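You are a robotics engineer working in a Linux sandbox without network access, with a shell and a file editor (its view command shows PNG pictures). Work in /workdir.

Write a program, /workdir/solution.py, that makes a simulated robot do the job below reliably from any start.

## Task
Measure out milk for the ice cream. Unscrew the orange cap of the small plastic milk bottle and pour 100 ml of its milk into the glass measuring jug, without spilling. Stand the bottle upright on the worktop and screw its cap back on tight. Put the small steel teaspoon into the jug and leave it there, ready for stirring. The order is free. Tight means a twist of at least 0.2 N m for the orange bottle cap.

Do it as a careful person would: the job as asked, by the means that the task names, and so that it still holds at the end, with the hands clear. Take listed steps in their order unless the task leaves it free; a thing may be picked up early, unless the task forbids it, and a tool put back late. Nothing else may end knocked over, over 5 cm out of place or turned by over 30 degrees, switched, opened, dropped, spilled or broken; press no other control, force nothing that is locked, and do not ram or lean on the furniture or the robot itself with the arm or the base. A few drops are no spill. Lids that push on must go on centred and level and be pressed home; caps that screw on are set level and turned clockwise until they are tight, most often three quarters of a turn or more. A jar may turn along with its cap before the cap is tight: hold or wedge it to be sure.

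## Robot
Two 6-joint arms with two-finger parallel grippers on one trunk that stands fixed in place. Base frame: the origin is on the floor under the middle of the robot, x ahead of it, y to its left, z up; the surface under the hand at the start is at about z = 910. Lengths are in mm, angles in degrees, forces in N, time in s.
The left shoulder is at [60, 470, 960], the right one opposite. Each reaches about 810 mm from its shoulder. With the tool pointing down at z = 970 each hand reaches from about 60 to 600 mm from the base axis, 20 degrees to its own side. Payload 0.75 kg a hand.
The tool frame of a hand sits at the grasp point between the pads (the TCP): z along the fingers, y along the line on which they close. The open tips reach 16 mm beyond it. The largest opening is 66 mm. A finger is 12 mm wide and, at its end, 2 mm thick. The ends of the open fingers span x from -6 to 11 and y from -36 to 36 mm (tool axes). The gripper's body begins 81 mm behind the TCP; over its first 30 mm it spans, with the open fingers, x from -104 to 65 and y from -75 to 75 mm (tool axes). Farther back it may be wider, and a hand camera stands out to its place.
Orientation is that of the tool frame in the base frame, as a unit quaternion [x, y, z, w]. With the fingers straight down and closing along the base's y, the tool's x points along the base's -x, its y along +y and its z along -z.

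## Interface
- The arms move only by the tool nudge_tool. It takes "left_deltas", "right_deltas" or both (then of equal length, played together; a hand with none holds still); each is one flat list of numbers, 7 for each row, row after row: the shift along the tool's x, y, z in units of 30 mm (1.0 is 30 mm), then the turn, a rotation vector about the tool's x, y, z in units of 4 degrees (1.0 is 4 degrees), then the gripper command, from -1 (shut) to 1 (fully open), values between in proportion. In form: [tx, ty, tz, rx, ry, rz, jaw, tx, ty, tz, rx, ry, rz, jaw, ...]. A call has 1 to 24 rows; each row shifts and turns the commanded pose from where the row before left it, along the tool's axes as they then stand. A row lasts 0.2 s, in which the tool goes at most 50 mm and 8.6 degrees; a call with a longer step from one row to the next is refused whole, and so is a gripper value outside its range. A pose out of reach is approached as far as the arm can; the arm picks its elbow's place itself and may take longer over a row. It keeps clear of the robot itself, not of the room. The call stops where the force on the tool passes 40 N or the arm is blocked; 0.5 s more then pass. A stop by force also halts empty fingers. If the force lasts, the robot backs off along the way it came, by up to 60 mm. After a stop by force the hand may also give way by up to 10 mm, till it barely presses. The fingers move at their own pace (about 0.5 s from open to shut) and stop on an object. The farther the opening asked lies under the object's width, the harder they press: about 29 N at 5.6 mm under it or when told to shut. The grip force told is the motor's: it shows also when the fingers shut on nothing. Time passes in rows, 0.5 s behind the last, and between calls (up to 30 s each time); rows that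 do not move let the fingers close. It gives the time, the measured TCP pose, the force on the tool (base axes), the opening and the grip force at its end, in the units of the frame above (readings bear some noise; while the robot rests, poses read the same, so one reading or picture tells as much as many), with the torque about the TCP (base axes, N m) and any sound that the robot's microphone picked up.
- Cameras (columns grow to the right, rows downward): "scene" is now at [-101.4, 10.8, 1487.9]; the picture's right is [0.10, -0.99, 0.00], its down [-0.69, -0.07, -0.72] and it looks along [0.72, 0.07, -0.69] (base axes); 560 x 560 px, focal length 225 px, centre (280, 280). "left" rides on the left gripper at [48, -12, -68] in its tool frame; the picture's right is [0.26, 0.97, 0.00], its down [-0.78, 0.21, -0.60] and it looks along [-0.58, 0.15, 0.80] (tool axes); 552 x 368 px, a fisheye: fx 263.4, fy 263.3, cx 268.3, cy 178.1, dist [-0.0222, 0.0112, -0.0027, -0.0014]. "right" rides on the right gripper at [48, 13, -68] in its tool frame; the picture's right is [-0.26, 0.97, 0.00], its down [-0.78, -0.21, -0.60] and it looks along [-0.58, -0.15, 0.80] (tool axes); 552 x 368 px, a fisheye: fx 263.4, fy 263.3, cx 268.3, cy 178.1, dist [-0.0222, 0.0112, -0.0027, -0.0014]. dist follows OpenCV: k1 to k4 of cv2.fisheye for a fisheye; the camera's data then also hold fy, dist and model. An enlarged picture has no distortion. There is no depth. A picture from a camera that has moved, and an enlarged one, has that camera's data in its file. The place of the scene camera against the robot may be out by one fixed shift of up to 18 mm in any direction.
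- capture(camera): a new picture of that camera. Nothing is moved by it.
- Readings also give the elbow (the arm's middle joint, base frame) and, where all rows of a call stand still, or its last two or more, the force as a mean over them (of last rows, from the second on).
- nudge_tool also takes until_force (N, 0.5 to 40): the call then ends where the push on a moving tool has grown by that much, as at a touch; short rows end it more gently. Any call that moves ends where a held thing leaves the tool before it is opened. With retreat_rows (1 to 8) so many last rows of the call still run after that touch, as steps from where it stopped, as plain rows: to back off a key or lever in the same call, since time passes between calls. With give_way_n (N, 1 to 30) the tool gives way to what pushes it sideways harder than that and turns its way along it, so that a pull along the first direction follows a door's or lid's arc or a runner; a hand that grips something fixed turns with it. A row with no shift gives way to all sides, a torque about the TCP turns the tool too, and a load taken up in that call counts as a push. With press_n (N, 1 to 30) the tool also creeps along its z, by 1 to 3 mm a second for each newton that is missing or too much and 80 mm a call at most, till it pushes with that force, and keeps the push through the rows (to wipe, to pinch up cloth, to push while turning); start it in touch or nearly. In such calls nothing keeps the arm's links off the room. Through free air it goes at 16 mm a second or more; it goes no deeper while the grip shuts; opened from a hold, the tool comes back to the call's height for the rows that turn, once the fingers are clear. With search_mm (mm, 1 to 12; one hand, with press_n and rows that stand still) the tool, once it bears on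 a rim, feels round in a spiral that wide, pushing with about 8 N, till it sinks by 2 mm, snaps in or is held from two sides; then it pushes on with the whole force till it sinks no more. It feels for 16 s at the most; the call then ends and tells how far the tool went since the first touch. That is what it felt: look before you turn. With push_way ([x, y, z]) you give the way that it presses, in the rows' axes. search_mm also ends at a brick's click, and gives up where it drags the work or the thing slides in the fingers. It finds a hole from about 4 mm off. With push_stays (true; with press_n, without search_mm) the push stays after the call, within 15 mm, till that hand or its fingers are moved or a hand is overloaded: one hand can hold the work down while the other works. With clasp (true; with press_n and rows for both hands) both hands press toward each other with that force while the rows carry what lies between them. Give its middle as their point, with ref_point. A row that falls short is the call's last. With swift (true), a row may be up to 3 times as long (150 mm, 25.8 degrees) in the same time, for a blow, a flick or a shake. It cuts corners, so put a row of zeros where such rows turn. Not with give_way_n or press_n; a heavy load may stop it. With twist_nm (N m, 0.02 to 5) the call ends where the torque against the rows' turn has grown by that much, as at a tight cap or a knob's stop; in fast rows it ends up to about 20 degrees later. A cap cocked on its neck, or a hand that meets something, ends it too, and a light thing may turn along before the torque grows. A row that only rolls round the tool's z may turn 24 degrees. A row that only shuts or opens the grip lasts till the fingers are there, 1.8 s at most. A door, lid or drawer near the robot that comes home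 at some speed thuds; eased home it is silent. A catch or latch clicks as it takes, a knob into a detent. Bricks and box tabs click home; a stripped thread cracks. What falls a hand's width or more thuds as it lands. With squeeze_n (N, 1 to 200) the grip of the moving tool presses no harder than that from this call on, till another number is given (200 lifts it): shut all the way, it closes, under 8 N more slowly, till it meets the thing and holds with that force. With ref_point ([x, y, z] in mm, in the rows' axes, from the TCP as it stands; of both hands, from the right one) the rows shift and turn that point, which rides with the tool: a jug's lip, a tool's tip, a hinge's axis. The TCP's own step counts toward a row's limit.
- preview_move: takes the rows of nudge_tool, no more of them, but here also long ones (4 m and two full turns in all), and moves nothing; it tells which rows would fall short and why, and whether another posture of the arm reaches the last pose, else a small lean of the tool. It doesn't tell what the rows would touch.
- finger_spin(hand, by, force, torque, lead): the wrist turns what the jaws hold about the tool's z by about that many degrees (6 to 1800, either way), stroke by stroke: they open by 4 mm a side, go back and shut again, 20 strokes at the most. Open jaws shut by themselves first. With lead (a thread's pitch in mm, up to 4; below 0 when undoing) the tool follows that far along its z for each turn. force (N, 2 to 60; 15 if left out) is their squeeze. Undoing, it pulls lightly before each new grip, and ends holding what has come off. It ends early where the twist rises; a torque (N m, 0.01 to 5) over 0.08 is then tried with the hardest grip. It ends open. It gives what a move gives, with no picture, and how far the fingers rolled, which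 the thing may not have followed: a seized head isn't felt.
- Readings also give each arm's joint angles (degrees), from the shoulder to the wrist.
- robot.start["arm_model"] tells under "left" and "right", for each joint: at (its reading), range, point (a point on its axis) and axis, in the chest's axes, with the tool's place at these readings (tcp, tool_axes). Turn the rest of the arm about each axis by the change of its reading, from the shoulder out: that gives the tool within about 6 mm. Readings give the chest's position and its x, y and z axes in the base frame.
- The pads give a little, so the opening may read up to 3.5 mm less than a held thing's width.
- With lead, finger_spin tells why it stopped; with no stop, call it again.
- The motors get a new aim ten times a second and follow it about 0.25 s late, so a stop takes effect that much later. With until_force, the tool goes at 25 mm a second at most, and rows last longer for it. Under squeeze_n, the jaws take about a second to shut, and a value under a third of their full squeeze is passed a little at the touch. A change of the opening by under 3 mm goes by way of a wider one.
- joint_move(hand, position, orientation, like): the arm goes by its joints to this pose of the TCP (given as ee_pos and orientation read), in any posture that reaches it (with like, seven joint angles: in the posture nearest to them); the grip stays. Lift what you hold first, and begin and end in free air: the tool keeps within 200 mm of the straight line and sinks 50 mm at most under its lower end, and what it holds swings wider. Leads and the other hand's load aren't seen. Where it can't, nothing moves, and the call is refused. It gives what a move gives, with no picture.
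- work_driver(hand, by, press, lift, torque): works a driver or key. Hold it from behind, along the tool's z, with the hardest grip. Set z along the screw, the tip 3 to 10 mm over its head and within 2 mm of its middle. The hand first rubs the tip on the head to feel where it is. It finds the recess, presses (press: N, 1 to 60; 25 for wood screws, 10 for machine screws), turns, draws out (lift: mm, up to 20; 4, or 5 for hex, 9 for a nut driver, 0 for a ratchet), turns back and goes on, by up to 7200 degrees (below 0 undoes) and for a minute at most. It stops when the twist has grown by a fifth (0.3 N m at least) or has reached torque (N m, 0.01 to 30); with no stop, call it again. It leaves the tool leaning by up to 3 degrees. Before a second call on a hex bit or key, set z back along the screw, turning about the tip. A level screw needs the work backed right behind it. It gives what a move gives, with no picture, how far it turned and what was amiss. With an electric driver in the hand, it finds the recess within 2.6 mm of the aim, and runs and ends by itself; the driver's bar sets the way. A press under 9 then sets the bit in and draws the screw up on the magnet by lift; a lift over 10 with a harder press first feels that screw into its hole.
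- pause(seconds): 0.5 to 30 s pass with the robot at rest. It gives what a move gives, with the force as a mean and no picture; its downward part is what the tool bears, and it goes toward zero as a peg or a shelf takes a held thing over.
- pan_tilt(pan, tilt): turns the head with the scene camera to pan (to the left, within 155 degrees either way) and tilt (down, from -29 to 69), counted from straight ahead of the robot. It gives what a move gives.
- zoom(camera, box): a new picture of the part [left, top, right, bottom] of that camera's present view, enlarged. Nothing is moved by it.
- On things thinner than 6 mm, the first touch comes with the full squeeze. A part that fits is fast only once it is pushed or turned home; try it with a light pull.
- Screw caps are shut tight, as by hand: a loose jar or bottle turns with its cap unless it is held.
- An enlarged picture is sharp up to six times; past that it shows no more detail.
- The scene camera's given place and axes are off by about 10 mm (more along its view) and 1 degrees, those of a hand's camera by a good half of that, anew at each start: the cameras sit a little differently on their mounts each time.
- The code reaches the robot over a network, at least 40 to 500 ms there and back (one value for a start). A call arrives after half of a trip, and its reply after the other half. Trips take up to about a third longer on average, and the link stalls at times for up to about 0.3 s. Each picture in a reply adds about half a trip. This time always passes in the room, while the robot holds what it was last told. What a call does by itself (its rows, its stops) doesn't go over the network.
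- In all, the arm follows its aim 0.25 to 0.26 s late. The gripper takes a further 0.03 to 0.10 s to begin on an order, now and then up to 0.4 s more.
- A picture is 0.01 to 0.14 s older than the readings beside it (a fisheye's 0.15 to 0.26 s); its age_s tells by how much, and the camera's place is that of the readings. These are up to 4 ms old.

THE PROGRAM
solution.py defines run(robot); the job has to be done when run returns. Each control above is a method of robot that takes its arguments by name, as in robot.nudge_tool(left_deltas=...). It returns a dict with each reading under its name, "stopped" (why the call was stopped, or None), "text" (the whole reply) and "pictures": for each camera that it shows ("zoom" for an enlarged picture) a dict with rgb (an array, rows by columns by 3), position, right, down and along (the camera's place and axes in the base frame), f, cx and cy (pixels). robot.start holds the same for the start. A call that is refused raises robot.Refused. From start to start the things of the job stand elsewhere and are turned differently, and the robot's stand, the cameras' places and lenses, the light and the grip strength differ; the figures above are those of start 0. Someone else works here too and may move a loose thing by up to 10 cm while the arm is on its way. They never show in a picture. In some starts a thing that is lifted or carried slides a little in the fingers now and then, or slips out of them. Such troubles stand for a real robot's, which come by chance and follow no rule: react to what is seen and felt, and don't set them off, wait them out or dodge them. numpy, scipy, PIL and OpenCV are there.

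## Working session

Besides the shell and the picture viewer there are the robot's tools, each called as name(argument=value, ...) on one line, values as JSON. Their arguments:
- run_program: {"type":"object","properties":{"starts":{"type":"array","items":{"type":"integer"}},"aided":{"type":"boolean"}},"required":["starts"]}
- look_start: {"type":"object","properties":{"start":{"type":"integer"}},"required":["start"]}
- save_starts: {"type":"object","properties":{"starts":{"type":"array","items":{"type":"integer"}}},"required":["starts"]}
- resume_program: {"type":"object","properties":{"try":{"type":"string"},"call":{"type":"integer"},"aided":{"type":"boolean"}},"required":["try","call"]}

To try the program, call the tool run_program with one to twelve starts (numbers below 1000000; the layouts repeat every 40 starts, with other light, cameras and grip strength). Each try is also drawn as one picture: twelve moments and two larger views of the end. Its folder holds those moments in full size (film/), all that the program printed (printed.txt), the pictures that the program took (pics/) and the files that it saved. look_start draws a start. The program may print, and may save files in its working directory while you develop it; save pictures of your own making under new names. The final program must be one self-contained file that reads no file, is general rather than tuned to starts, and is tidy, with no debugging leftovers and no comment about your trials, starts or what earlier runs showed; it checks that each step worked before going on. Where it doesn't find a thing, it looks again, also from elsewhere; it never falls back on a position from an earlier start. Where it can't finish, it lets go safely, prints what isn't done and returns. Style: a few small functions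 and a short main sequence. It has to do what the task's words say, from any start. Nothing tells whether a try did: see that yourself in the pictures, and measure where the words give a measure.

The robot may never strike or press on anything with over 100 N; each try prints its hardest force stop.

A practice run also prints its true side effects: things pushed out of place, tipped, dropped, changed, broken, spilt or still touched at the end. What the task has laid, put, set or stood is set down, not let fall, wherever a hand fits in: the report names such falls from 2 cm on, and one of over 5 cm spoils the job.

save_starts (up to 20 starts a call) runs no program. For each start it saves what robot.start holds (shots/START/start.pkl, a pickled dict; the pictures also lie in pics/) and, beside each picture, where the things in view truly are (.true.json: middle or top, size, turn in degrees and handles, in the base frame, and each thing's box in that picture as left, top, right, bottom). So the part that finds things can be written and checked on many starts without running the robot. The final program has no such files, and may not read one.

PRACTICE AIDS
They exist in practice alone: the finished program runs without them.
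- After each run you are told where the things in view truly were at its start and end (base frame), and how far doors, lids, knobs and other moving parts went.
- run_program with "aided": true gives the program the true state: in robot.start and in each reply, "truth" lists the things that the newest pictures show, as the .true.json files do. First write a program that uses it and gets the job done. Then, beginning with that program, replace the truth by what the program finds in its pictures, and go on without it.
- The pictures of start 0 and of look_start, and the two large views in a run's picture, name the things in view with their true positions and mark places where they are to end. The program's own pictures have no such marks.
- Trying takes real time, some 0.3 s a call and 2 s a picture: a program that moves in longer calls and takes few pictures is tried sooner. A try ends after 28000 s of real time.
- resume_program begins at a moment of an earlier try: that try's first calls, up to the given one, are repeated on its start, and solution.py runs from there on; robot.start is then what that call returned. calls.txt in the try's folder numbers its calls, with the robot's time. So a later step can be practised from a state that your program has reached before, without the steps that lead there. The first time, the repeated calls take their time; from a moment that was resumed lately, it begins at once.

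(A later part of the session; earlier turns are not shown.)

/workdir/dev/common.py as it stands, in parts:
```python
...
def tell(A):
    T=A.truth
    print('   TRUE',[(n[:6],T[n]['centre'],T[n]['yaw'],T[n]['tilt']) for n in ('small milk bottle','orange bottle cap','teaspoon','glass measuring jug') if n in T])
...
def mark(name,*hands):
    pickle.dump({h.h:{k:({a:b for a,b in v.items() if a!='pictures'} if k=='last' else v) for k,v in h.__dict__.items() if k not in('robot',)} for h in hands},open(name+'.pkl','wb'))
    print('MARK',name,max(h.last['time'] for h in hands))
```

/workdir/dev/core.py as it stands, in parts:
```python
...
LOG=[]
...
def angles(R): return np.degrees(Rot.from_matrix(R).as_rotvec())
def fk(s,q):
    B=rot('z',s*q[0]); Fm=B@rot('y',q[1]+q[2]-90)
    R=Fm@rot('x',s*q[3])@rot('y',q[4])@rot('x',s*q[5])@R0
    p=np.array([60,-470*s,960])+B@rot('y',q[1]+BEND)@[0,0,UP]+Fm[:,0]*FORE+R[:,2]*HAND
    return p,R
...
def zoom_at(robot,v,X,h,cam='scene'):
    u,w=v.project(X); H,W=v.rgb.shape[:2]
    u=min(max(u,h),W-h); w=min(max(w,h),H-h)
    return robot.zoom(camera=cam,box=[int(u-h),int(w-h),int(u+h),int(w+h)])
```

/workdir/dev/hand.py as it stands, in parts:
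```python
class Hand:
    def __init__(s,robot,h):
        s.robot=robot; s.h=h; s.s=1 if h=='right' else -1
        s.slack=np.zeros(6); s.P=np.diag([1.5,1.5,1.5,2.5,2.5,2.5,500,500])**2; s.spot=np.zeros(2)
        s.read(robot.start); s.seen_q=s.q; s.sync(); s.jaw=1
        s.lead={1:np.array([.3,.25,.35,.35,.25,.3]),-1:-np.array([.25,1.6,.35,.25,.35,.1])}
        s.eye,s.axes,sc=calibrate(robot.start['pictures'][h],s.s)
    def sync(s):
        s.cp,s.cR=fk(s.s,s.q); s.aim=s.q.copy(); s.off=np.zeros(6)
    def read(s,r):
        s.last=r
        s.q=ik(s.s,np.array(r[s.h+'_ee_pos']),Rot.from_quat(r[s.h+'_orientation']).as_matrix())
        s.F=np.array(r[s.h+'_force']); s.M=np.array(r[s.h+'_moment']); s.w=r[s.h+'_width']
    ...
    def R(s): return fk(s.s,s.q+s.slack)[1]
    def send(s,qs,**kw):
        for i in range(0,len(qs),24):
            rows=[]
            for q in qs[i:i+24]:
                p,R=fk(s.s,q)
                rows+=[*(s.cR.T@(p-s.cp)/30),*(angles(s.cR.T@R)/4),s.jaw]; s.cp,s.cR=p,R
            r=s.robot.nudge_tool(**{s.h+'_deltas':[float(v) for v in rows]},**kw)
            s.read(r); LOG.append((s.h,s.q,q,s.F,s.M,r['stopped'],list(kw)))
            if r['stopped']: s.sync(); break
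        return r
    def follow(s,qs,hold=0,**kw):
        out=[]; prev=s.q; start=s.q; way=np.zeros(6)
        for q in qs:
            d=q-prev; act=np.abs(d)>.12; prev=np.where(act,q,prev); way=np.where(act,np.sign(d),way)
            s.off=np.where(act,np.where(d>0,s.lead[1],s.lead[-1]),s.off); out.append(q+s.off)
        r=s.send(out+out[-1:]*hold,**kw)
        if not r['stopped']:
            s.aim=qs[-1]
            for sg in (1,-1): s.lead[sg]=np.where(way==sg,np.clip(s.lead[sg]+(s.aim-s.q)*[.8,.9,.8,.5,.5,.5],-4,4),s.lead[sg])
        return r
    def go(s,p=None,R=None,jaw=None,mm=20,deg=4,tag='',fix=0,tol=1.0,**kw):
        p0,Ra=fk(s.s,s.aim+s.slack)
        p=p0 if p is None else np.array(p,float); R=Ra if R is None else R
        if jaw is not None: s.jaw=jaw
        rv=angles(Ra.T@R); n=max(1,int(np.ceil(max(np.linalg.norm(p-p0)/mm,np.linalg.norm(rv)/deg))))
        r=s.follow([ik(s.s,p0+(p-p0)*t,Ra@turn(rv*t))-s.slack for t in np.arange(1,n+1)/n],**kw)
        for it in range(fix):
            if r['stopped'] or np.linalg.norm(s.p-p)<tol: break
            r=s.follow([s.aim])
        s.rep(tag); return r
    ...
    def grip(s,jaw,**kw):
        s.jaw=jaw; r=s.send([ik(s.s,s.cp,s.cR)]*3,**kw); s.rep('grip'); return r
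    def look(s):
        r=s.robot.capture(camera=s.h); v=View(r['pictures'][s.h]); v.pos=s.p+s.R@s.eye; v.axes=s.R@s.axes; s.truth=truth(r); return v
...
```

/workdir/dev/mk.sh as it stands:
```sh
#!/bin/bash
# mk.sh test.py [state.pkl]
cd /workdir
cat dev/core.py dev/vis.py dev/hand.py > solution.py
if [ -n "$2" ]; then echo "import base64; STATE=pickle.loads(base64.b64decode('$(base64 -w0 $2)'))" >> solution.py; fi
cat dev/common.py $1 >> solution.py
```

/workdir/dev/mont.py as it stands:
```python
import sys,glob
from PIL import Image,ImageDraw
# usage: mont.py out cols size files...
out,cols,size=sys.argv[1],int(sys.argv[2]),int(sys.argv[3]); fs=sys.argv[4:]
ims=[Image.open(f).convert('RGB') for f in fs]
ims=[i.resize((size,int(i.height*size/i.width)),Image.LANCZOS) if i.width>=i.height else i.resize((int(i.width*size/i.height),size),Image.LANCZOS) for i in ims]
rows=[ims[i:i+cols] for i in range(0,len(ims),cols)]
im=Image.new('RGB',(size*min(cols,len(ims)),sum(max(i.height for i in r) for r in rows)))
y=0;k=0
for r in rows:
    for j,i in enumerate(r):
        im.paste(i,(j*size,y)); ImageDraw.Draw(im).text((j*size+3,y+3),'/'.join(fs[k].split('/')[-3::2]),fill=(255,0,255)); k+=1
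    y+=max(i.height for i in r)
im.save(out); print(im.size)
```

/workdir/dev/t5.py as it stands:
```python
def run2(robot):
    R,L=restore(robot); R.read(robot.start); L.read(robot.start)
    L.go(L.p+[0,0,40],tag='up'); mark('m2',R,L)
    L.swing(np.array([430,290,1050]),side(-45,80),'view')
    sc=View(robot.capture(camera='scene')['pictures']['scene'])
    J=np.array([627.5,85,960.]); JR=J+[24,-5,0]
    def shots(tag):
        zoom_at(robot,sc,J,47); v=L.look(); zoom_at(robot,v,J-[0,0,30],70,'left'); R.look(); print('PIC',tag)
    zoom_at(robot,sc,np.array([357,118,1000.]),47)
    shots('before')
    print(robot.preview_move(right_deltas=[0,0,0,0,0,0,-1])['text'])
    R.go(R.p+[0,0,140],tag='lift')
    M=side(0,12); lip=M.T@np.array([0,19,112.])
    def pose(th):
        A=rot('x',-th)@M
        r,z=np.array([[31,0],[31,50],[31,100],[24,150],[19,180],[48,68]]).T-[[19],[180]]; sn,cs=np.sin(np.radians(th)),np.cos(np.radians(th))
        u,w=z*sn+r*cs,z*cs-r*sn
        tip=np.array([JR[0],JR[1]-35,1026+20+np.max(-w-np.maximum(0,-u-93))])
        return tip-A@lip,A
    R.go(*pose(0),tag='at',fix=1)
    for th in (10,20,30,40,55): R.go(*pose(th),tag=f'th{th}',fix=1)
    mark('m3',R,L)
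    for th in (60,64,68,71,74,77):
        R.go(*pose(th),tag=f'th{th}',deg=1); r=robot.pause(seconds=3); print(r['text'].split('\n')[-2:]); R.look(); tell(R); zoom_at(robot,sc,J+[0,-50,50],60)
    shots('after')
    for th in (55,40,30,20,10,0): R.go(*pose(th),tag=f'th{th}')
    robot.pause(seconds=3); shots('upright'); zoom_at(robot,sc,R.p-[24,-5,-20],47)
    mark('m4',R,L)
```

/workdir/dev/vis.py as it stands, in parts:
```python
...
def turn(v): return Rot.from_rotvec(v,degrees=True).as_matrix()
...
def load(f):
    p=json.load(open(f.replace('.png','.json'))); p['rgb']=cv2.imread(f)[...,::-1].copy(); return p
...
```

```bash
cd /workdir; cut -c1-135 runs/015_start0/printed.txt | head -12; python dev/mont.py /tmp/m.png 3 552 runs/014_start0/pics/{121_zoom,122_left,123_zoom,124_right,120_zoom}.png $(ls runs/015_start0/pics/*right.png | sed -n 5p)
```

```text
   TRUE [('small ', [357.0, 118.0, 1000.0], 33.0, 0), ('orange', [424.0, 291.0, 1045.0], -174.0, 12), ('teaspo', [464.0, 175.0, 917.0],
 130.2 r lift p=[379.9 113.2 974.3] dp=[ -1.3   0.3 -10.1] dR=[-1.2  0.3  0. ] q=[  71   37   81 -110   36  123] F=[-2.3 -7.5 -5.4] Mz=
   TRUE [('small ', [356.0, 119.0, 1000.0], 33.0, 0), ('orange', [424.0, 291.0, 1045.0], -174.0, 12), ('teaspo', [464.0, 175.0, 917.0],
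 131.3 r lift p=[380.3 113.5 974.7] dp=[ -0.9   0.6 -19.7] dR=[-1.7  0.6  0.2] q=[  71   37   81 -108   35  121] F=[  0.    0.7 -12.8] 
   TRUE [('small ', [357.0, 119.0, 1001.0], 33.0, 1), ('orange', [424.0, 291.0, 1045.0], -174.0, 12), ('teaspo', [464.0, 175.0, 917.0],
 133.3 r lift p=[ 382.4  112.9 1013.4] dp=[1.3 0.1 8.9] dR=[ 0.7 -0.1 -0.3] q=[  71   34   80 -105   35  118] F=[-1.   1.1 -9. ] Mz=-0.
   TRUE [('small ', [358.0, 118.0, 1000.0], 31.0, 0), ('orange', [424.0, 291.0, 1045.0], -174.0, 12), ('teaspo', [464.0, 175.0, 917.0],
 134.4 r lift p=[ 383.2  113.2 1015.3] dp=[2.  0.3 0.8] dR=[ 0.3 -0.  -0.2] q=[  71   34   79 -104   35  116] F=[ -2.1  -2.4 -10.8] Mz=
   TRUE [('small ', [359.0, 118.0, 1002.0], 31.0, 0), ('orange', [424.0, 291.0, 1045.0], -174.0, 12), ('teaspo', [464.0, 175.0, 917.0],
 135.6 r lift p=[ 380.3  113.9 1015.5] dp=[-0.9  1.1 -8.9] dR=[-0.8  0.4  0.1] q=[  71   33   79 -101   34  113] F=[  0.8   2.3 -12.2] 
   TRUE [('small ', [355.0, 118.0, 1003.0], 31.0, 2), ('orange', [423.0, 292.0, 1045.0], -174.0, 12), ('teaspo', [464.0, 175.0, 917.0],
 136.8 r lift p=[ 380.2  113.2 1034.5] dp=[-0.9  0.4  0. ] dR=[-0.1  0.1 -0. ] q=[ 71  32  78 -99  34 110] F=[  0.9   3.  -13. ] Mz=-0.
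(1656, 1104)
```

View /tmp/m.png

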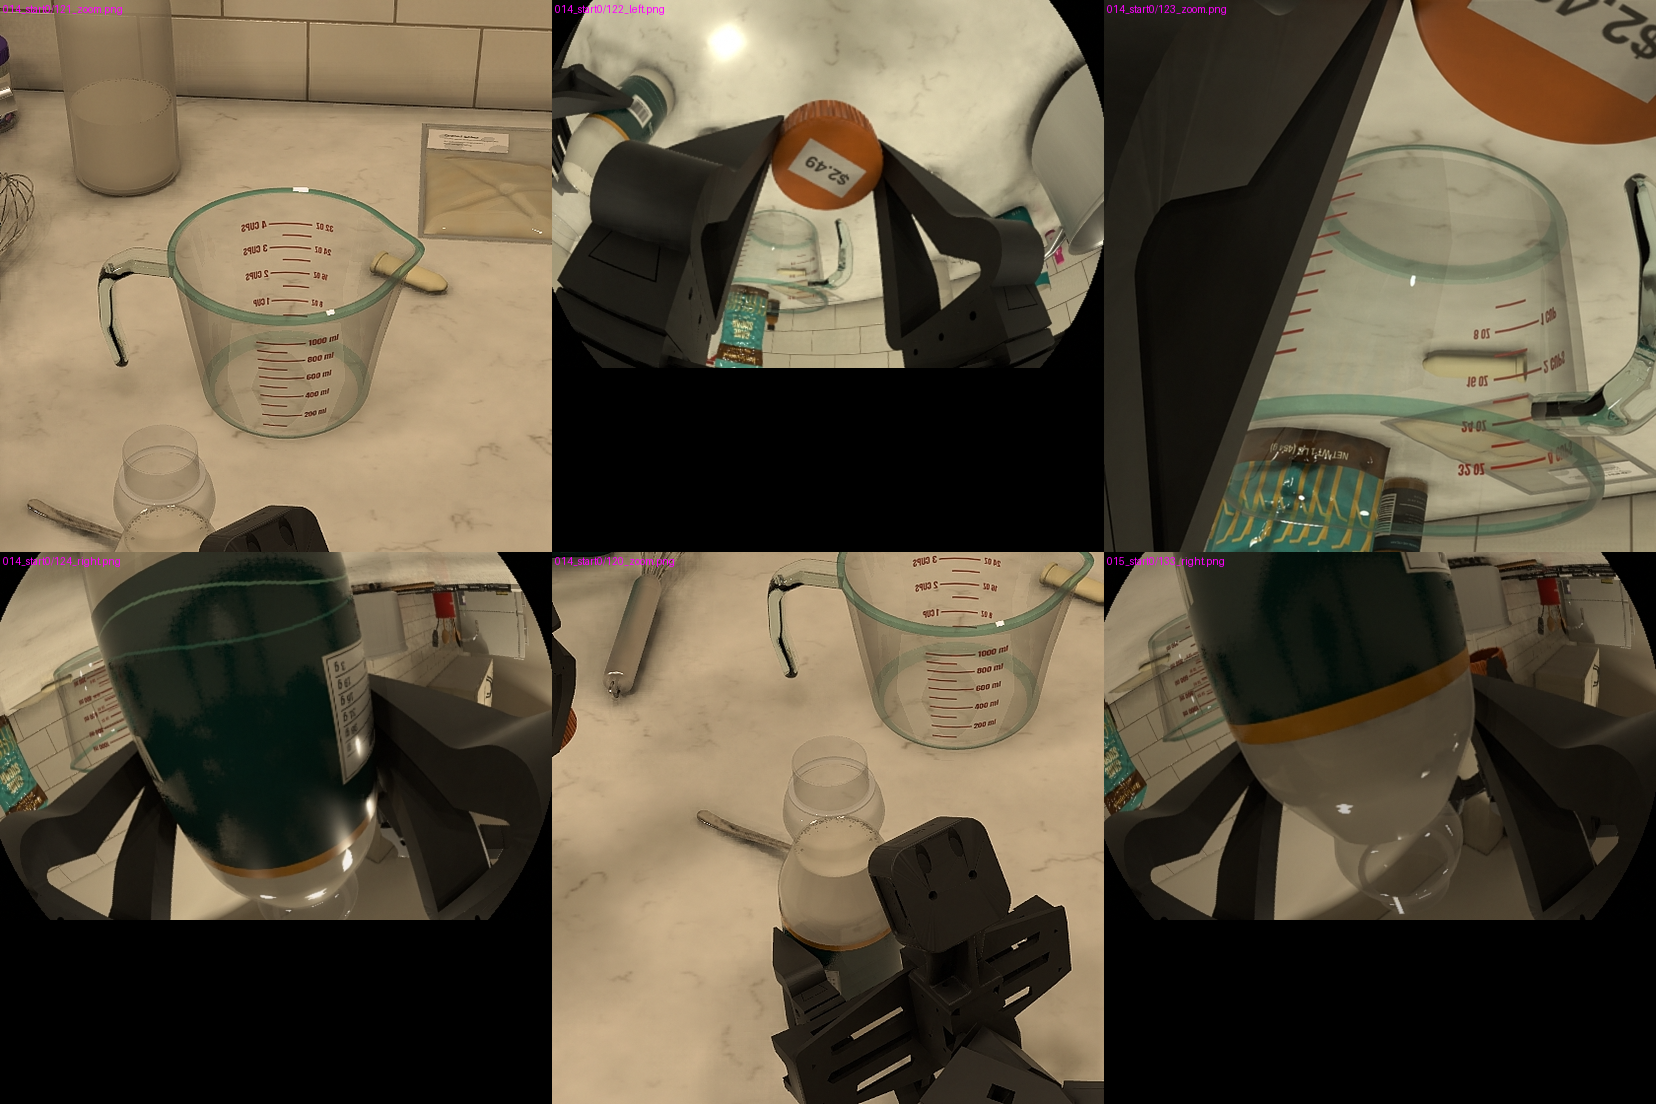

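```bash
cd /workdir; grep " r " runs/015_start0/printed.txt | head -7; sed -n 100,115p runs/015_start0/calls.txt; cat runs/015_start0/printed.txt | grep -v TRUE | grep -v " r "; python - <<'E'
import pickle,sys
exec(open('dev/core.py').read())
L=pickle.load(open('runs/015_start0/log.pkl','rb'))
for h,q,c,F,M,st,kw in L: print(q.round(1),(c-q).round(2),fk(1,c)[0],fk(1,q)[0],F,st)
E
```

```text
 130.2 r lift p=[379.9 113.2 974.3] dp=[ -1.3   0.3 -10.1] dR=[-1.2  0.3  0. ] q=[  71   37   81 -110   36  123] F=[-2.3 -7.5 -5.4] Mz=-0.19 w=58.8 g=28.9  
 131.3 r lift p=[380.3 113.5 974.7] dp=[ -0.9   0.6 -19.7] dR=[-1.7  0.6  0.2] q=[  71   37   81 -108   35  121] F=[  0.    0.7 -12.8] Mz=-0.24 w=58.8 g=28.8  
 133.3 r lift p=[ 382.4  112.9 1013.4] dp=[1.3 0.1 8.9] dR=[ 0.7 -0.1 -0.3] q=[  71   34   80 -105   35  118] F=[-1.   1.1 -9. ] Mz=-0.13 w=59.4 g=28.5  
 134.4 r lift p=[ 383.2  113.2 1015.3] dp=[2.  0.3 0.8] dR=[ 0.3 -0.  -0.2] q=[  71   34   79 -104   35  116] F=[ -2.1  -2.4 -10.8] Mz=-0.23 w=59.4 g=29.1  
 135.6 r lift p=[ 380.3  113.9 1015.5] dp=[-0.9  1.1 -8.9] dR=[-0.8  0.4  0.1] q=[  71   33   79 -101   34  113] F=[  0.8   2.3 -12.2] Mz=-0.25 w=59.4 g=29.0  
 136.8 r lift p=[ 380.2  113.2 1034.5] dp=[-0.9  0.4  0. ] dR=[-0.1  0.1 -0. ] q=[ 71  32  78 -99  34 110] F=[  0.9   3.  -13. ] Mz=-0.18 w=59.4 g=29.3  
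 137.9 r lift p=[ 381.5  112.3 1044. ] dp=[ 0.3 -0.5 -0.5] dR=[-0.1  0.  -0. ] q=[ 71  31  78 -97  34 108] F=[ -0.6   3.4 -13.2] Mz=-0.25 w=59.4 g=28.3  
100 128.7 s zoom
101 128.9 s capture
102 129.2 s capture
103 130.2 s nudge_tool
104 130.3 s capture
105 131.3 s nudge_tool
106 131.5 s capture
107 133.3 s nudge_tool
108 133.5 s capture
109 134.4 s nudge_tool
110 134.6 s capture
111 135.6 s nudge_tool
112 135.8 s capture
113 136.8 s nudge_tool
114 136.9 s capture
115 137.9 s nudge_tool
[  70.8   36.7   81.4 -109.6   35.8  122.5] [ 0.28 -0.52 -0.79 -1.59  0.48  1.97] [376.94 115.55 996.99] [378.7 111.3 981.5] [-2.3 -7.5 -5.4] None
[  70.7   36.6   81.1 -108.3   35.2  121. ] [-0.14 -2.02 -1.01 -1.17  0.66  1.49] [ 382.    112.11 1015.63] [379.1 111.6 981.8] [  0.    0.7 -12.8] None
[  70.6   33.7   79.7 -105.2   34.9  117.6] [-0.03 -1.38 -0.35 -2.13  0.55  2.36] [ 381.68  110.21 1042.91] [ 381.1  110.6 1019.9] [-1.   1.1 -9. ] None
[  70.5   33.6   79.3 -104.1   34.5  116.1] [ 0.06 -1.64 -0.56 -1.63  0.49  1.73] [ 381.62  110.62 1048.43] [ 381.8  110.8 1021.7] [ -2.1  -2.4 -10.8] None
[  70.8   33.3   79.  -101.5   34.   113. ] [ 0.22 -2.32 -0.52 -1.94  0.64  2.12] [ 377.03  110.89 1056.4 ] [ 378.9  111.5 1021.7] [  0.8   2.3 -12.2] None
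[ 70.8  31.8  78.2 -99.   33.9 110. ] [ 0.19 -2.25 -0.41 -2.27  0.52  2.45] [ 376.68  109.2  1073.77] [ 378.7  110.6 1040.3] [  0.9   3.  -13. ] None
[ 70.6  31.1  77.6 -97.1  33.5 107.7] [-0.08 -2.21 -0.55 -1.98  0.58  2.18] [ 380.8   106.17 1083.18] [ 379.9  109.6 1049.5] [ -0.6   3.4 -13.2] None
[ 70.6  30.7  76.4 -94.8  33.5 104.9] [ 0.01 -2.42 -0.36 -1.78  0.46  2.08] [ 380.81  105.66 1093.19] [ 381.3  109.8 1059.2] [  0.    3.7 -12.5] None
[ 70.6  29.7  75.7 -91.7  33.1 101.5] [ 0.33 -2.17 -0.54 -2.22  0.68  2.35] [ 376.65  106.45 1103.53] [ 379.6  109.  1070.1] [  1.7   2.5 -12.2] None
[ 70.7  29.5  74.4 -89.   33.2  98.5] [ 0.26 -2.37 -0.37 -2.38  0.53  2.39] [ 376.75  106.51 1112.03] [ 379.6  110.2 1077.4] [  1.6   3.  -12.4] None
[ 70.7  28.9  73.2 -86.5  33.2  95.4] [ 0.21 -2.45 -0.27 -2.4   0.52  2.49] [ 376.42  105.32 1122.9 ] [ 378.9  110.3 1088.3] [  1.9   2.5 -11.1] None
[ 70.8  28.5  72.1 -84.1  33.4  92.5] [ 0.16 -2.54 -0.24 -2.18  0.44  2.26] [ 376.16  104.3  1132.74] [ 378.4  110.3 1097.9] [  2.5   3.1 -10.8] None
```

```bash
cd /workdir; python - <<'E'
s=open('dev/t5.py').read()
a=s.index("    L.go(L.p+[0,0,40]"); b=s.index("    sc=View")
s=s[:a]+s[b:]
s=s.replace("""    zoom_at(robot,sc,np.array([357,118,1000.]),47)
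    shots('before')
""","").replace("""    print(robot.preview_move(right_deltas=[0,0,0,0,0,0,-1])['text'])
    R.go(R.p+[0,0,140],tag='lift')
""","""    p0=R.p+[0,0,3]
    R.go(p0+[0,0,40],tag='lift',mm=10,fix=2); R.look(); tell(R)
    R.grip(1); R.go(p0,tag='down',mm=10,fix=3); R.grip(-1); R.look(); tell(R); mark('m2b',R,L)
    R.go(p0+[0,0,40],tag='lift',mm=10,fix=2); R.look(); tell(R)
    R.go(p0+[0,0,150],tag='lift',fix=1); R.look(); tell(R)
""")
open('dev/t5.py','w').write(s)
E
dev/mk.sh dev/t5.py runs/014_start0/m2.pkl; python - <<'E'
import pickle
S=pickle.load(open('/workdir/runs/014_start0/m2.pkl','rb')); print(S['right']['lead'])
E
```

```text
{1: array([ 0.43059833,  1.391583  ,  0.28427491, -1.04140844,  1.14053642,
        1.99703226]), -1: array([-0.08170495,  0.25135048, -0.73613283, -1.25110222,  0.54732449,
        1.26370799])}
```

resume_program(try="014_start0", call=101, aided=true)

```text
start 0: the program crashed; ended at 149 s after 20 calls; force stops 0; side effects: small milk is still touched; small milk/cap is still touched; picture: runs/016_start0/film.png
truly, at the start (base frame, mm): small milk bottle middle [647.0, -234.0, 1000.0], turned -5.0 degrees; glass measuring jug middle [625.0, 109.0, 968.0], turned -84.0 degrees; quartz worktop top [630.0, -40.0, 910.0], turned -90.0 degrees; teaspoon middle [464.0, 175.0, 917.0], turned -118.0 degrees; steel pot middle [661.0, 466.0, 1000.0], turned -64.0 degrees; orange bottle cap middle [647.0, -234.0, 1085.0], turned -5.0 degrees; top left drawer unit drawer middle [472.0, 622.0, 779.0], slid to 0.0 (shut 0.0, open 475.0)
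truly, at the end (base frame, mm): small milk bottle middle [359.0, 114.0, 1139.0], turned 29.0 degrees; glass measuring jug middle [625.0, 109.0, 968.0], turned -84.0 degrees; quartz worktop top [630.0, -40.0, 910.0], turned -90.0 degrees; teaspoon middle [464.0, 175.0, 917.0], turned -118.0 degrees; orange bottle cap middle [423.0, 292.0, 1046.0], turned -174.0 degrees; short whisk middle [720.0, 328.0, 937.0], turned 2.0 degrees; steel pot middle [661.0, 466.0, 1000.0], turned -64.0 degrees; black pot trivet middle [620.0, 550.0, 919.0], turned -90.0 degrees; open sugar bag middle [805.0, 420.0, 979.0], turned -82.0 degrees; top left drawer unit drawer middle [472.0, 622.0, 779.0], slid to 0.0 (shut 0.0, open 475.0)
truly, parts that move: top left drawer unit drawer slides from 0 (shut) to 475 (open) mm: 0 at the start, 0 to 0 on the way, 0 at the end
.0, 1045.0], -174.0, 12), ('teaspo', [464.0, 175.0, 917.0], -118.0, 0), ('glass ', [625.0, 109.0, 968.0], -84.0, 0)]
 135.6 r grip p=[ 382.   110.7 1028.6] dp=[ 0.8 -2.1 11.1] dR=[ 0.9  0.1 -0. ] q=[  70   32   80 -103   34  115] F=[ 3.5 13.4 -5.6] Mz=-0.22 w=66.0 g=0.1  
 139.9 r down p=[380.5 113.2 988. ] dp=[-0.6  0.4 10.6] dR=[ 1.1 -0.1  0.1] q=[  71   36   81 -111   36  125] F=[-0.7  1.1 -7. ] Mz=-0.13 w=66.0 g=0.0  
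 141.4 r grip p=[381.8 112.4 989.6] dp=[ 0.7 -0.5 12.1] dR=[ 1.5  0.3 -0.3] q=[  71   36   81 -111   36  125] F=[ 2.   6.2 -1.8] Mz=-0.06 w=59.1 g=29.5  
   TRUE [('small ', [358.0, 118.0, 1001.0], 31.0, 0), ('orange', [423.0, 292.0, 1045.0], -174.0, 12), ('teaspo', [464.0, 175.0, 917.0], -118.0, 0), ('glass ', [625.0, 109.0, 968.0], -84.0, 0)]
MARK m2b 141.4
 144.8 r lift p=[ 382.5  112.6 1018. ] dp=[ 1.3 -0.2  0.5] dR=[ 0.1 -0.  -0.1] q=[  71   33   79 -103   34  115] F=[  1.7   7.8 -12.2] Mz=-0.33 w=59.1 g=29.1  
   TRUE [('small ', [358.0, 119.0, 1030.0], 31.0, 1), ('orange', [423.0, 292.0, 1046.0], -174.0, 12), ('teaspo', [464.0, 175.0, 917.0], -118.0, 0), ('glass ', [625.0, 109.0, 968.0], -84.0, 0)]
 147.9 r lift p=[ 384.4  110.6 1128.7] dp=[ 3.3 -2.2  1.2] dR=[-0.2  0.2 -1.1] q=[ 71  28  67 -74  35  81] F=[ 6.  15.9 -6.3] Mz=0.3 w=58.4 g=27.6  
   TRUE [('small ', [359.0, 115.0, 1139.0], 29.0, 3), ('orange', [423.0, 292.0, 1046.0], -174.0, 12), ('teaspo', [464.0, 175.0, 917.0], -118.0, 0), ('glass ', [625.0, 109.0, 968.0], -84.0, 0)]
Traceback (most recent call last):
  File "solution.py", line 244, in run
    try: run2(robot)
         ~~~~^^^^^^^
  File "solution.py", line 283, in run2
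    R.go(*pose(0),tag='at',fix=1)
    ~~~~^^^^^^^^^^^^^^^^^^^^^^^^^
  File "solution.py", line 202, in go
    r=s.follow([ik(s.s,p0+(p-p0)*t,Ra@turn(rv*t))-s.slack for t in np.arange(1,n+1)/n],**kw)
  File "solution.py", line 192, in follow
    r=s.send(out+out[-1:]*hold,**kw)
  File "solution.py", line 183, in send
    r=s.robot.nudge_tool(**{s.h+'_deltas':[float(v) for v in rows]},**kw)
Refused: row 1 steps farther than a row can; nothing moved
```

```bash
cd /workdir; python - <<'E'
import pickle,sys
exec(open('dev/core.py').read())
L=pickle.load(open('runs/016_start0/log.pkl','rb'))
for h,q,c,F,M,st,kw in L: print(q.round(1),(c-q).round(2),fk(1,c)[0],fk(1,q)[0],F,st)
E
head -3 runs/016_start0/printed.txt | cut -c1-200
```

```text
[  70.8   34.7   79.1 -102.5   33.8  114.4] [ 0.35 -1.37 -0.35 -1.83  1.06  1.97] [ 377.07  114.52 1029.2 ] [ 378.9  113.9 1006.2] [ 0.9  1.1 -7.9] None
[  71.    34.3   79.4 -102.4   34.6  114.7] [ 0.15 -2.37  0.39 -2.14  0.9   2.39] [ 376.81  109.02 1039.16] [ 378.1  112.  1010. ] [  8.7  22.3 -10. ] None
[  70.5   33.    79.6 -102.6   34.   114.9] [ 0.08 -2.14  0.17 -2.39  1.16  2.44] [ 380.65  105.88 1051.43] [ 380.6  109.4 1022.6] [  7.6  21.  -10. ] None
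[  70.5   32.    79.6 -102.9   34.   114.9] [ 0.11 -1.12  0.18 -2.15  1.13  2.38] [ 380.65  105.88 1051.43] [ 380.6  108.2 1034.8] [ 3.5 13.4 -5.6] None
[  70.8   36.5   81.7 -111.5   35.9  124.5] [ 0.29  1.53  0.27 -1.98  1.26  2.6 ] [377.12 112.59 971.63] [378.5 111.7 985.3] [1.9 1.9 6.3] None
[  70.8   36.6   81.9 -111.9   36.   125. ] [ 0.27  1.52  0.06 -1.57  1.24  2.21] [377.37 112.37 970.47] [378.2 111.4 983.2] [1.9 1.6 5.6] None
[  70.8   36.9   81.7 -111.5   36.4  124.6] [ 0.22  1.27 -0.53 -1.36  0.9   1.77] [378.49 114.08 975.28] [378.8 111.2 981.8] [ -4.  -14.6   3. ] None
[  70.7   35.7   81.5 -111.4   36.   125. ] [ 0.   -1.27 -0.31 -1.5   1.09  2.13] [ 380.71  110.44 1016.83] [379.3 111.3 995.3] [-0.7  1.1 -7. ] None
[  70.6   35.6   81.4 -110.9   36.   125.1] [ 0.12 -1.12 -0.23 -1.96  1.14  2.01] [ 380.71  110.44 1016.83] [380.6 110.4 996.8] [ 2.   6.2 -1.8] None
[  70.6   34.    79.5 -102.8   34.6  114.7] [ 0.13 -2.23 -0.5  -1.94  0.76  2.17] [ 381.01  108.88 1047.19] [ 381.6  109.7 1013.3] [  0.1   2.2 -12.5] None
[  70.6   33.2   79.4 -103.4   34.3  115.2] [ 0.16 -2.22 -0.45 -1.96  0.96  2.18] [ 380.14  108.52 1057.08] [ 380.9  110.2 1023.5] [  1.5   7.2 -11.6] None
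[  70.6   33.2   79.4 -103.4   34.3  115.2] [ 0.16 -2.2  -0.38 -1.97  0.9   2.17] [ 380.14  108.52 1057.08] [ 381.1  110.2 1024.3] [  1.7   7.8 -12.2] None
[ 70.6  27.9  66.8 -74.3  35.5  81.1] [ 0.11 -2.74  0.22 -2.38 -0.06  2.65] [ 378.87  100.14 1161.72] [ 381.9  108.  1127.8] [  1.7   3.1 -12.1] None
[ 70.6  27.6  66.6 -73.8  35.5  80.7] [ 0.12 -2.95  1.17 -3.17 -0.32  3.33] [ 377.75   98.67 1161.45] [ 381.5  107.4 1131.2] [ 6.  15.9 -6.3] None
 133.8 r lift p=[ 382.   111.8 1016.3] dp=[ 0.8 -1.1 -1.1] dR=[-0.   0.6 -0.1] q=[  71   33   80 -103   34  115] F=[  7.6  21.  -10. ] Mz=-0.23 w=58.5 g=29.2  
   TRUE [('small ', [356.0, 116.0, 1018.0], 32.0, 2), ('orange', [424.0, 291.0, 1045.0], -174.0, 12), ('teaspo', [464.0, 175.0, 917.0], -118.0, 0), ('glass ', [625.0, 109.0, 968.0], -84.0, 0)]
 135.6 r grip p=[ 382.   110.7 1028.6] dp=[ 0.8 -2.1 11.1] dR=[ 0.9  0.1 -0. ] q=[  70   32   80 -103   34  115] F=[ 3.5 13.4 -5.6] Mz=-0.22 w=66.0 g=0.1  
```

```bash
cd /workdir; python - <<'E'
s=open('dev/hand.py').read()
s=s.replace("""        s.lead={1:np.array([.3,.25,.35,.35,.25,.3]),-1:-np.array([.25,1.6,.35,.25,.35,.1])}
""","""        s.reset()
""")
s=s.replace("""    def sync(s):
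""","""    def reset(s):
        s.lag=np.array([[.05,.15],[-.9,1.1],[-.1,.45],[0,.25],[0,.25],[.05,.2]]); s.L=np.array([np.diag([b,h])**2 for b,h in zip([.1,.4,.2,.2,.3,.2],[.05,.4,.1,.05,.05,.05])])
    def doubt(s,k=1):
        s.L[:,0,0]+=(k*np.array([.2,1,.5,.5,.7,.3]))**2
    def sync(s):
""")
a=s.index("    def send("); b=s.index("    def go(")
s=s[:a]+'''    def send(s,qs,**kw):
        rows=[]
        for q in qs:
            p,R=fk(s.s,q); d,rv=p-s.cp,angles(s.cR.T@R); n=int(max(np.linalg.norm(d)/45,np.linalg.norm(rv)/8))+1
            for _ in range(n):
                rows+=[*(s.cR.T@d/n/30),*(rv/n/4),s.jaw]; s.cR=s.cR@turn(rv/n)
            s.cp=p
        for i in range(0,len(rows),24*7):
            r=s.robot.nudge_tool(**{s.h+'_deltas':[float(v) for v in rows[i:i+24*7]]},**kw)
            s.read(r); LOG.append((s.h,s.q,q,s.F,s.M,r['stopped'],list(kw)))
            if r['stopped']: s.sync(); s.doubt(1.5); break
        return r
    def follow(s,qs,free=True,**kw):
        out=[]; prev=start=s.q; way=np.zeros(6)
        for q in qs:
            d=q-prev; act=np.abs(d)>.12; prev=np.where(act,q,prev); way=np.where(act,np.sign(d),way)
            s.off=np.where(act,s.lag[:,0]+way*s.lag[:,1],s.off); out.append(q+s.off)
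        r=s.send(out,**kw)
        if r['stopped']: return r
        s.aim=qs[-1]; far=np.linalg.norm(s.q-start)/60
        for j in np.flatnonzero(way*free):
            s.L[j]+=np.diag([.04+far*.3,.02+far*(.2 if j==1 else .04)])**2
            h=np.array([1,way[j]]); K=s.L[j]@h/(h@s.L[j]@h+(.15 if j<3 else .3)**2)
            s.lag[j]+=K*np.clip(s.aim[j]-s.q[j],-2,2); s.L[j]-=np.outer(K,h@s.L[j])
        return r
'''+s[b:]
s=s.replace("r=s.follow([s.aim])","r=s.follow([s.aim],**kw)")
open('dev/hand.py','w').write(s)
s=open('dev/t5.py').read()
a=s.index("    p0=R.p+[0,0,3]"); b=s.index("    R.go(p0+[0,0,40],tag='lift',mm=10,fix=2); R.look(); tell(R)\n    R.go(p0+[0,0,150]")
s=s[:a]+"    R.reset(); L.reset(); R.lag[:,0]+=[0,1.2,0,-1.5,1,2]; R.doubt(); p0=R.p-[0,0,12]\n"+s[b:]
open('dev/t5.py','w').write(s)
E
dev/mk.sh dev/t5.py runs/016_start0/m2b.pkl; grep -n "141.[0-9] s" runs/016_start0/calls.txt
```

```text
112:112 141.4 s nudge_tool
113:113 141.5 s capture
```

resume_program(try="016_start0", call=113, aided=true)

```text
start 0: the program ran to its end; ended at 226 s after 60 calls; force stops 6, the hardest at 40 N; side effects: spilled 94 ml or g; measuring cup was pushed out of place; small milk is still touched; small milk/cap is still touched; something was spilt; small milk does not stay where it was left; picture: runs/017_start0/film.png
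truly, at the start (base frame, mm): small milk bottle middle [647.0, -234.0, 1000.0], turned -5.0 degrees; glass measuring jug middle [625.0, 109.0, 968.0], turned -84.0 degrees; quartz worktop top [630.0, -40.0, 910.0], turned -90.0 degrees; teaspoon middle [464.0, 175.0, 917.0], turned -118.0 degrees; steel pot middle [661.0, 466.0, 1000.0], turned -64.0 degrees; orange bottle cap middle [647.0, -234.0, 1085.0], turned -5.0 degrees; top left drawer unit drawer middle [472.0, 622.0, 779.0], slid to 0.0 (shut 0.0, open 475.0)
truly, at the end (base frame, mm): small milk bottle middle [630.0, -68.0, 1114.0], turned -15.0 degrees; glass measuring jug middle [647.0, 122.0, 968.0], turned -37.0 degrees; quartz worktop top [630.0, -40.0, 910.0], turned -90.0 degrees; teaspoon middle [464.0, 175.0, 917.0], turned -118.0 degrees; orange bottle cap middle [422.0, 293.0, 1048.0], turned -174.0 degrees; latex finger cot middle [766.0, 1.0, 916.0], turned -28.0 degrees; sealed sugar pouch middle [843.0, -203.0, 1033.0], turned -132.0 degrees; short whisk middle [720.0, 328.0, 937.0], turned 2.0 degrees; steel pot middle [661.0, 466.0, 1000.0], turned -64.0 degrees; salep powder bag middle [922.0, -65.0, 918.0], turned -90.0 degrees; black pot trivet middle [620.0, 550.0, 919.0], turned -90.0 degrees; black bottle cap middle [949.0, -203.0, 998.0], turned -156.0 degrees; vanilla extract bottle middle [949.0, -203.0, 956.0], turned -156.0 degrees; open sugar bag middle [805.0, 420.0, 979.0], turned -82.0 degrees; milk bottle cap middle [910.0, 250.0, 1158.0], turned -90.0 degrees; top left drawer unit drawer middle [472.0, 622.0, 779.0], slid to 0.0 (shut 0.0, open 475.0)
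truly, parts that move: top left drawer unit drawer slides from 0 (shut) to 475 (open) mm: 0 at the start, 0 to 0 on the way, 0 at the end
 F=[ 8.   5.9 -0.4] Mz=0.25 w=58.5 g=27.8 stopped in row 24 (right hand): the force on the tool passed its limit at 40 N (the readings are from after the stop); the commanded pose is now the measured one ['stops so far: 4, the hardest at 40 N', 'stopped in row 24 (right hand): the force on the tool passed its limit at 40 N (the readings are from after the stop); the commanded pose is now the measured one']
['head pan, tilt: [5.8, 43.8]', 'stops so far: 4, the hardest at 40 N']
   TRUE [('small ', [686.0, -176.0, 1081.0], -31.0, 77), ('orange', [422.0, 293.0, 1048.0], -174.0, 13), ('teaspo', [464.0, 175.0, 917.0], -118.0, 0), ('glass ', [647.0, 122.0, 968.0], -37.0, 0)]
PIC after
 210.4 r th55 p=[ 702.8 -222.9 1055.4] dp=[0. 0. 0.] dR=[0. 0. 0.] q=[ 37  61  28 -91  71  14] F=[7.4 7.5 0.1] Mz=-0.33 w=58.5 g=27.5 stopped in row 3 (right hand): the force on the tool passed its limit at 40 N (the readings are from after the stop); the commanded pose is now the measured one ['stops so far: 5, the hardest at 40 N', 'stopped in row 3 (right hand): the force on the tool passed its limit at 40 N (the readings are from after the stop); the commanded pose is now the measured one']
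 212.7 r th40 p=[ 705.8 -273.2 1087. ] dp=[0. 0. 0.] dR=[0. 0. 0.] q=[ 34  60  23 -87  75  24] F=[ 6.3  2.9 -0.1] Mz=0.38 w=58.5 g=28.2 stopped in row 9 (right hand): the force on the tool passed its limit at 40 N (the readings are from after the stop); the commanded pose is now the measured one ['stops so far: 6, the hardest at 40 N', 'stopped in row 9 (right hand): the force on the tool passed its limit at 40 N (the readings are from after the stop); the commanded pose is now the measured one']
 216.4 r th30 p=[ 675.9 -175.1 1137.4] dp=[  45.7 -122.7   27.6] dR=[  0.6  -5.2 -16.5] q=[ 41  53  24 -77  67  46] F=[15.2 12.9 -5. ] Mz=-0.36 w=58.5 g=27.6  ['stops so far: 6, the hardest at 40 N']
 217.9 r th20 p=[ 668.2 -134.4 1122.3] dp=[ 42.6 -92.2  14.9] dR=[  0.3  -4.6 -11.5] q=[ 44  52  28 -75  62  56] F=[17.3 17.1  0.9] Mz=-0.34 w=58.5 g=28.2  ['stops so far: 6, the hardest at 40 N']
 219.2 r th10 p=[ 657.8 -109.2 1120. ] dp=[ 36.7 -78.8  16.9] dR=[  0.8  -4.2 -10.2] q=[ 45  52  27 -74  61  65] F=[3.3 4.3 2.5] Mz=-0.34 w=58.5 g=28.2  ['stops so far: 6, the hardest at 40 N']
 220.7 r th0 p=[ 649.8  -84.8 1105.8] dp=[ 33.  -67.3   9. ] dR=[-0.1 -3.4 -8.7] q=[ 47  53  28 -73  59  75] F=[-3.7 -5.8 -0.4] Mz=-0.22 w=58.5 g=28.1  ['stops so far: 6, the hardest at 40 N']
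PIC upright
MARK m4 220.7
```

```bash
cd /workdir; cut -c1-260 runs/017_start0/printed.txt | head -40
```

```text
 145.1 r lift p=[ 382.5  111.5 1017.2] dp=[ 0.4 -0.6 -0.1] dR=[-0.1 -0.1 -0.2] q=[  71   33   80 -103   34  115] F=[ 9.3 21.5 -8.6] Mz=0.31 w=58.9 g=29.2  
   TRUE [('small ', [359.0, 117.0, 1029.0], 30.0, 1), ('orange', [423.0, 292.0, 1046.0], -174.0, 12), ('teaspo', [464.0, 175.0, 917.0], -118.0, 0), ('glass ', [625.0, 109.0, 968.0], -84.0, 0)]
 148.2 r lift p=[ 383.8  111.7 1127.4] dp=[ 1.7 -0.4  0.2] dR=[ 0.   0.4 -0.6] q=[ 71  28  67 -74  35  81] F=[ 8.  25.9 -3.3] Mz=-0.36 w=58.9 g=28.9  
   TRUE [('small ', [360.0, 117.0, 1140.0], 30.0, 1), ('orange', [423.0, 292.0, 1046.0], -174.0, 12), ('teaspo', [464.0, 175.0, 917.0], -118.0, 0), ('glass ', [625.0, 109.0, 968.0], -84.0, 0)]
 152.2 r at p=[ 576.3   37.8 1106.5] dp=[-40.5  55.2   9.6] dR=[0.2 0.2 9.6] q=[ 56  57  17 -61  55  61] F=[ -6.9 -13.5  -2.7] Mz=0.39 w=58.9 g=28.4  
 154.4 r th10 p=[ 594.8   19.4 1098.3] dp=[-26.3  49.8  -4.7] dR=[ 3.7 -2.1  6.8] q=[ 55  59  18 -66  56  60] F=[-5.4 -5.3 16.7] Mz=-0.13 w=59.0 g=28.9  
 156.2 r th20 p=[ 598.7   26.9 1036.8] dp=[-26.9  69.  -70.7] dR=[9.8 3.  6.7] q=[ 55  64  16 -64  56  57] F=[ 0.3  1.8 -3.3] Mz=0.27 w=58.7 g=27.9  ['right hand out of reach, approached as far as the arm can: row 1 (row 1: the arm is stretched; short by 9.0 m
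 158.7 r th30 p=[ 616.2   -3.8 1045.9] dp=[-14.   48.6 -63.9] dR=[11.2  3.   4.1] q=[ 53  61  20 -66  58  51] F=[-12.5 -15.7  -0.2] Mz=0.36 w=58.5 g=28.3  
 160.9 r th40 p=[ 630.3  -29.6 1057.8] dp=[ -7.   28.3 -40.4] dR=[13.9  1.2  1.6] q=[ 51  60  20 -69  59  46] F=[ 6.2 16.2  3.2] Mz=-0.15 w=58.5 g=28.6  
 163.0 r th55 p=[ 637.8  -47.  1063. ] dp=[ -7.9  17.3 -20.1] dR=[22.3 -0.1 -0.9] q=[ 50  63  15 -70  62  39] F=[-3.7  2.4 13.3] Mz=0.65 w=58.5 g=28.2  
MARK m3 163.0
 164.8 r th60 p=[ 637.5  -53.8 1072.7] dp=[ -9.2  13.2 -13.1] dR=[22.1 -1.1 -1.6] q=[ 50  64  13 -72  64  33] F=[-9.4 -1.1 16.8] Mz=0.84 w=58.5 g=28.5  
['chest axes: [[1.0, 0.0, 0.0006], [0.0, 1.0, 0.0], [-0.0006, 0.0, 1.0]]', 'head pan, tilt: [5.8, 43.8]']
   TRUE [('small ', [622.0, -32.0, 1087.0], -15.0, 39), ('orange', [422.0, 292.0, 1048.0], -174.0, 13), ('teaspo', [464.0, 175.0, 917.0], -118.0, 0), ('glass ', [620.0, 49.0, 1002.0], -75.0, 42)]
 170.9 r th64 p=[ 655.2  -69.  1013.9] dp=[  7.9  -0.4 -73.7] dR=[17.   2.1 -3.7] q=[ 48  68  15 -73  64  29] F=[ 4.6  7.8 -5.5] Mz=0.01 w=58.5 g=28.2  
['chest axes: [[1.0, 0.0, 0.0], [0.0, 1.0, 0.0], [0.0, 0.0, 1.0]]', 'head pan, tilt: [5.8, 43.8]']
   TRUE [('small ', [640.0, -45.0, 1033.0], -17.0, 48), ('orange', [423.0, 292.0, 1049.0], -174.0, 13), ('teaspo', [464.0, 175.0, 917.0], -118.0, 0), ('glass ', [642.0, 61.0, 997.0], -39.0, 49)]
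 176.4 r th68 p=[ 644.5  -65.  1009.3] dp=[0. 0. 0.] dR=[0. 0. 0.] q=[ 49  61  29 -77  62  36] F=[-12.6 -12.6  -3.7] Mz=-0.24 w=58.5 g=28.7 stopped in row 3 (right hand): the force on the tool passed its limit at 40 N (the readings are from after the stop); th
['head pan, tilt: [5.8, 43.8]', 'stops so far: 1, the hardest at 40 N']
   TRUE [('small ', [629.0, -42.0, 1024.0], -16.0, 50), ('orange', [423.0, 293.0, 1049.0], -174.0, 13), ('teaspo', [464.0, 175.0, 917.0], -118.0, 0), ('glass ', [628.0, 83.0, 989.0], -36.0, 38)]
 185.2 r th71 p=[ 704.1 -207.2 1039.2] dp=[0. 0. 0.] dR=[0. 0. 0.] q=[ 38  64  22 -83  70  20] F=[-10.6  -7.1  -3.9] Mz=-0.15 w=58.5 g=28.0 stopped in row 20 (right hand): the force on the tool passed its limit at 40 N (the readings are from after the stop); t
['head pan, tilt: [5.8, 43.8]', 'stops so far: 2, the hardest at 40 N']
   TRUE [('small ', [692.0, -184.0, 1049.0], -34.0, 65), ('orange', [422.0, 293.0, 1048.0], -174.0, 13), ('teaspo', [464.0, 175.0, 917.0], -118.0, 0), ('glass ', [647.0, 122.0, 968.0], -37.0, 0)]
 194.2 r th74 p=[ 707.2 -217.1 1057.7] dp=[0. 0. 0.] dR=[0. 0. 0.] q=[ 37  66  18 -88  71  12] F=[-9.9 -8.  -3.5] Mz=0.37 w=58.5 g=27.8 stopped in row 21 (right hand): the force on the tool passed its limit at 40 N (the readings are from after the stop); the c
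['head pan, tilt: [5.8, 43.8]', 'stops so far: 3, the hardest at 40 N']
   TRUE [('small ', [695.0, -194.0, 1070.0], -35.0, 73), ('orange', [422.0, 293.0, 1048.0], -174.0, 13), ('teaspo', [464.0, 175.0, 917.0], -118.0, 0), ('glass ', [647.0, 122.0, 968.0], -37.0, 0)]
 203.8 r th77 p=[ 698.3 -198.8 1073. ] dp=[0. 0. 0.] dR=[0. 0. 0.] q=[ 39  63  22 -89  70   9] F=[ 8.   5.9 -0.4] Mz=0.25 w=58.5 g=27.8 stopped in row 24 (right hand): the force on the tool passed its limit at 40 N (the readings are from after the stop); the c
['head pan, tilt: [5.8, 43.8]', 'stops so far: 4, the hardest at 40 N']
   TRUE [('small ', [686.0, -176.0, 1081.0], -31.0, 77), ('orange', [422.0, 293.0, 1048.0], -174.0, 13), ('teaspo', [464.0, 175.0, 917.0], -118.0, 0), ('glass ', [647.0, 122.0, 968.0], -37.0, 0)]
PIC after
 210.4 r th55 p=[ 702.8 -222.9 1055.4] dp=[0. 0. 0.] dR=[0. 0. 0.] q=[ 37  61  28 -91  71  14] F=[7.4 7.5 0.1] Mz=-0.33 w=58.5 g=27.5 stopped in row 3 (right hand): the force on the tool passed its limit at 40 N (the readings are from after the stop); the comm
 212.7 r th40 p=[ 705.8 -273.2 1087. ] dp=[0. 0. 0.] dR=[0. 0. 0.] q=[ 34  60  23 -87  75  24] F=[ 6.3  2.9 -0.1] Mz=0.38 w=58.5 g=28.2 stopped in row 9 (right hand): the force on the tool passed its limit at 40 N (the readings are from after the stop); the co
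 216.4 r th30 p=[ 675.9 -175.1 1137.4] dp=[  45.7 -122.7   27.6] dR=[  0.6  -5.2 -16.5] q=[ 41  53  24 -77  67  46] F=[15.2 12.9 -5. ] Mz=-0.36 w=58.5 g=27.6  ['stops so far: 6, the hardest at 40 N']
 217.9 r th20 p=[ 668.2 -134.4 1122.3] dp=[ 42.6 -92.2  14.9] dR=[  0.3  -4.6 -11.5] q=[ 44  52  28 -75  62  56] F=[17.3 17.1  0.9] Mz=-0.34 w=58.5 g=28.2  ['stops so far: 6, the hardest at 40 N']
 219.2 r th10 p=[ 657.8 -109.2 1120. ] dp=[ 36.7 -78.8  16.9] dR=[  0.8  -4.2 -10.2] q=[ 45  52  27 -74  61  65] F=[3.3 4.3 2.5] Mz=-0.34 w=58.5 g=28.2  ['stops so far: 6, the hardest at 40 N']
 220.7 r th0 p=[ 649.8  -84.8 1105.8] dp=[ 33.  -67.3   9. ] dR=[-0.1 -3.4 -8.7] q=[ 47  53  28 -73  59  75] F=[-3.7 -5.8 -0.4] Mz=-0.22 w=58.5 g=28.1  ['stops so far: 6, the hardest at 40 N']
PIC upright
MARK m4 220.7
```

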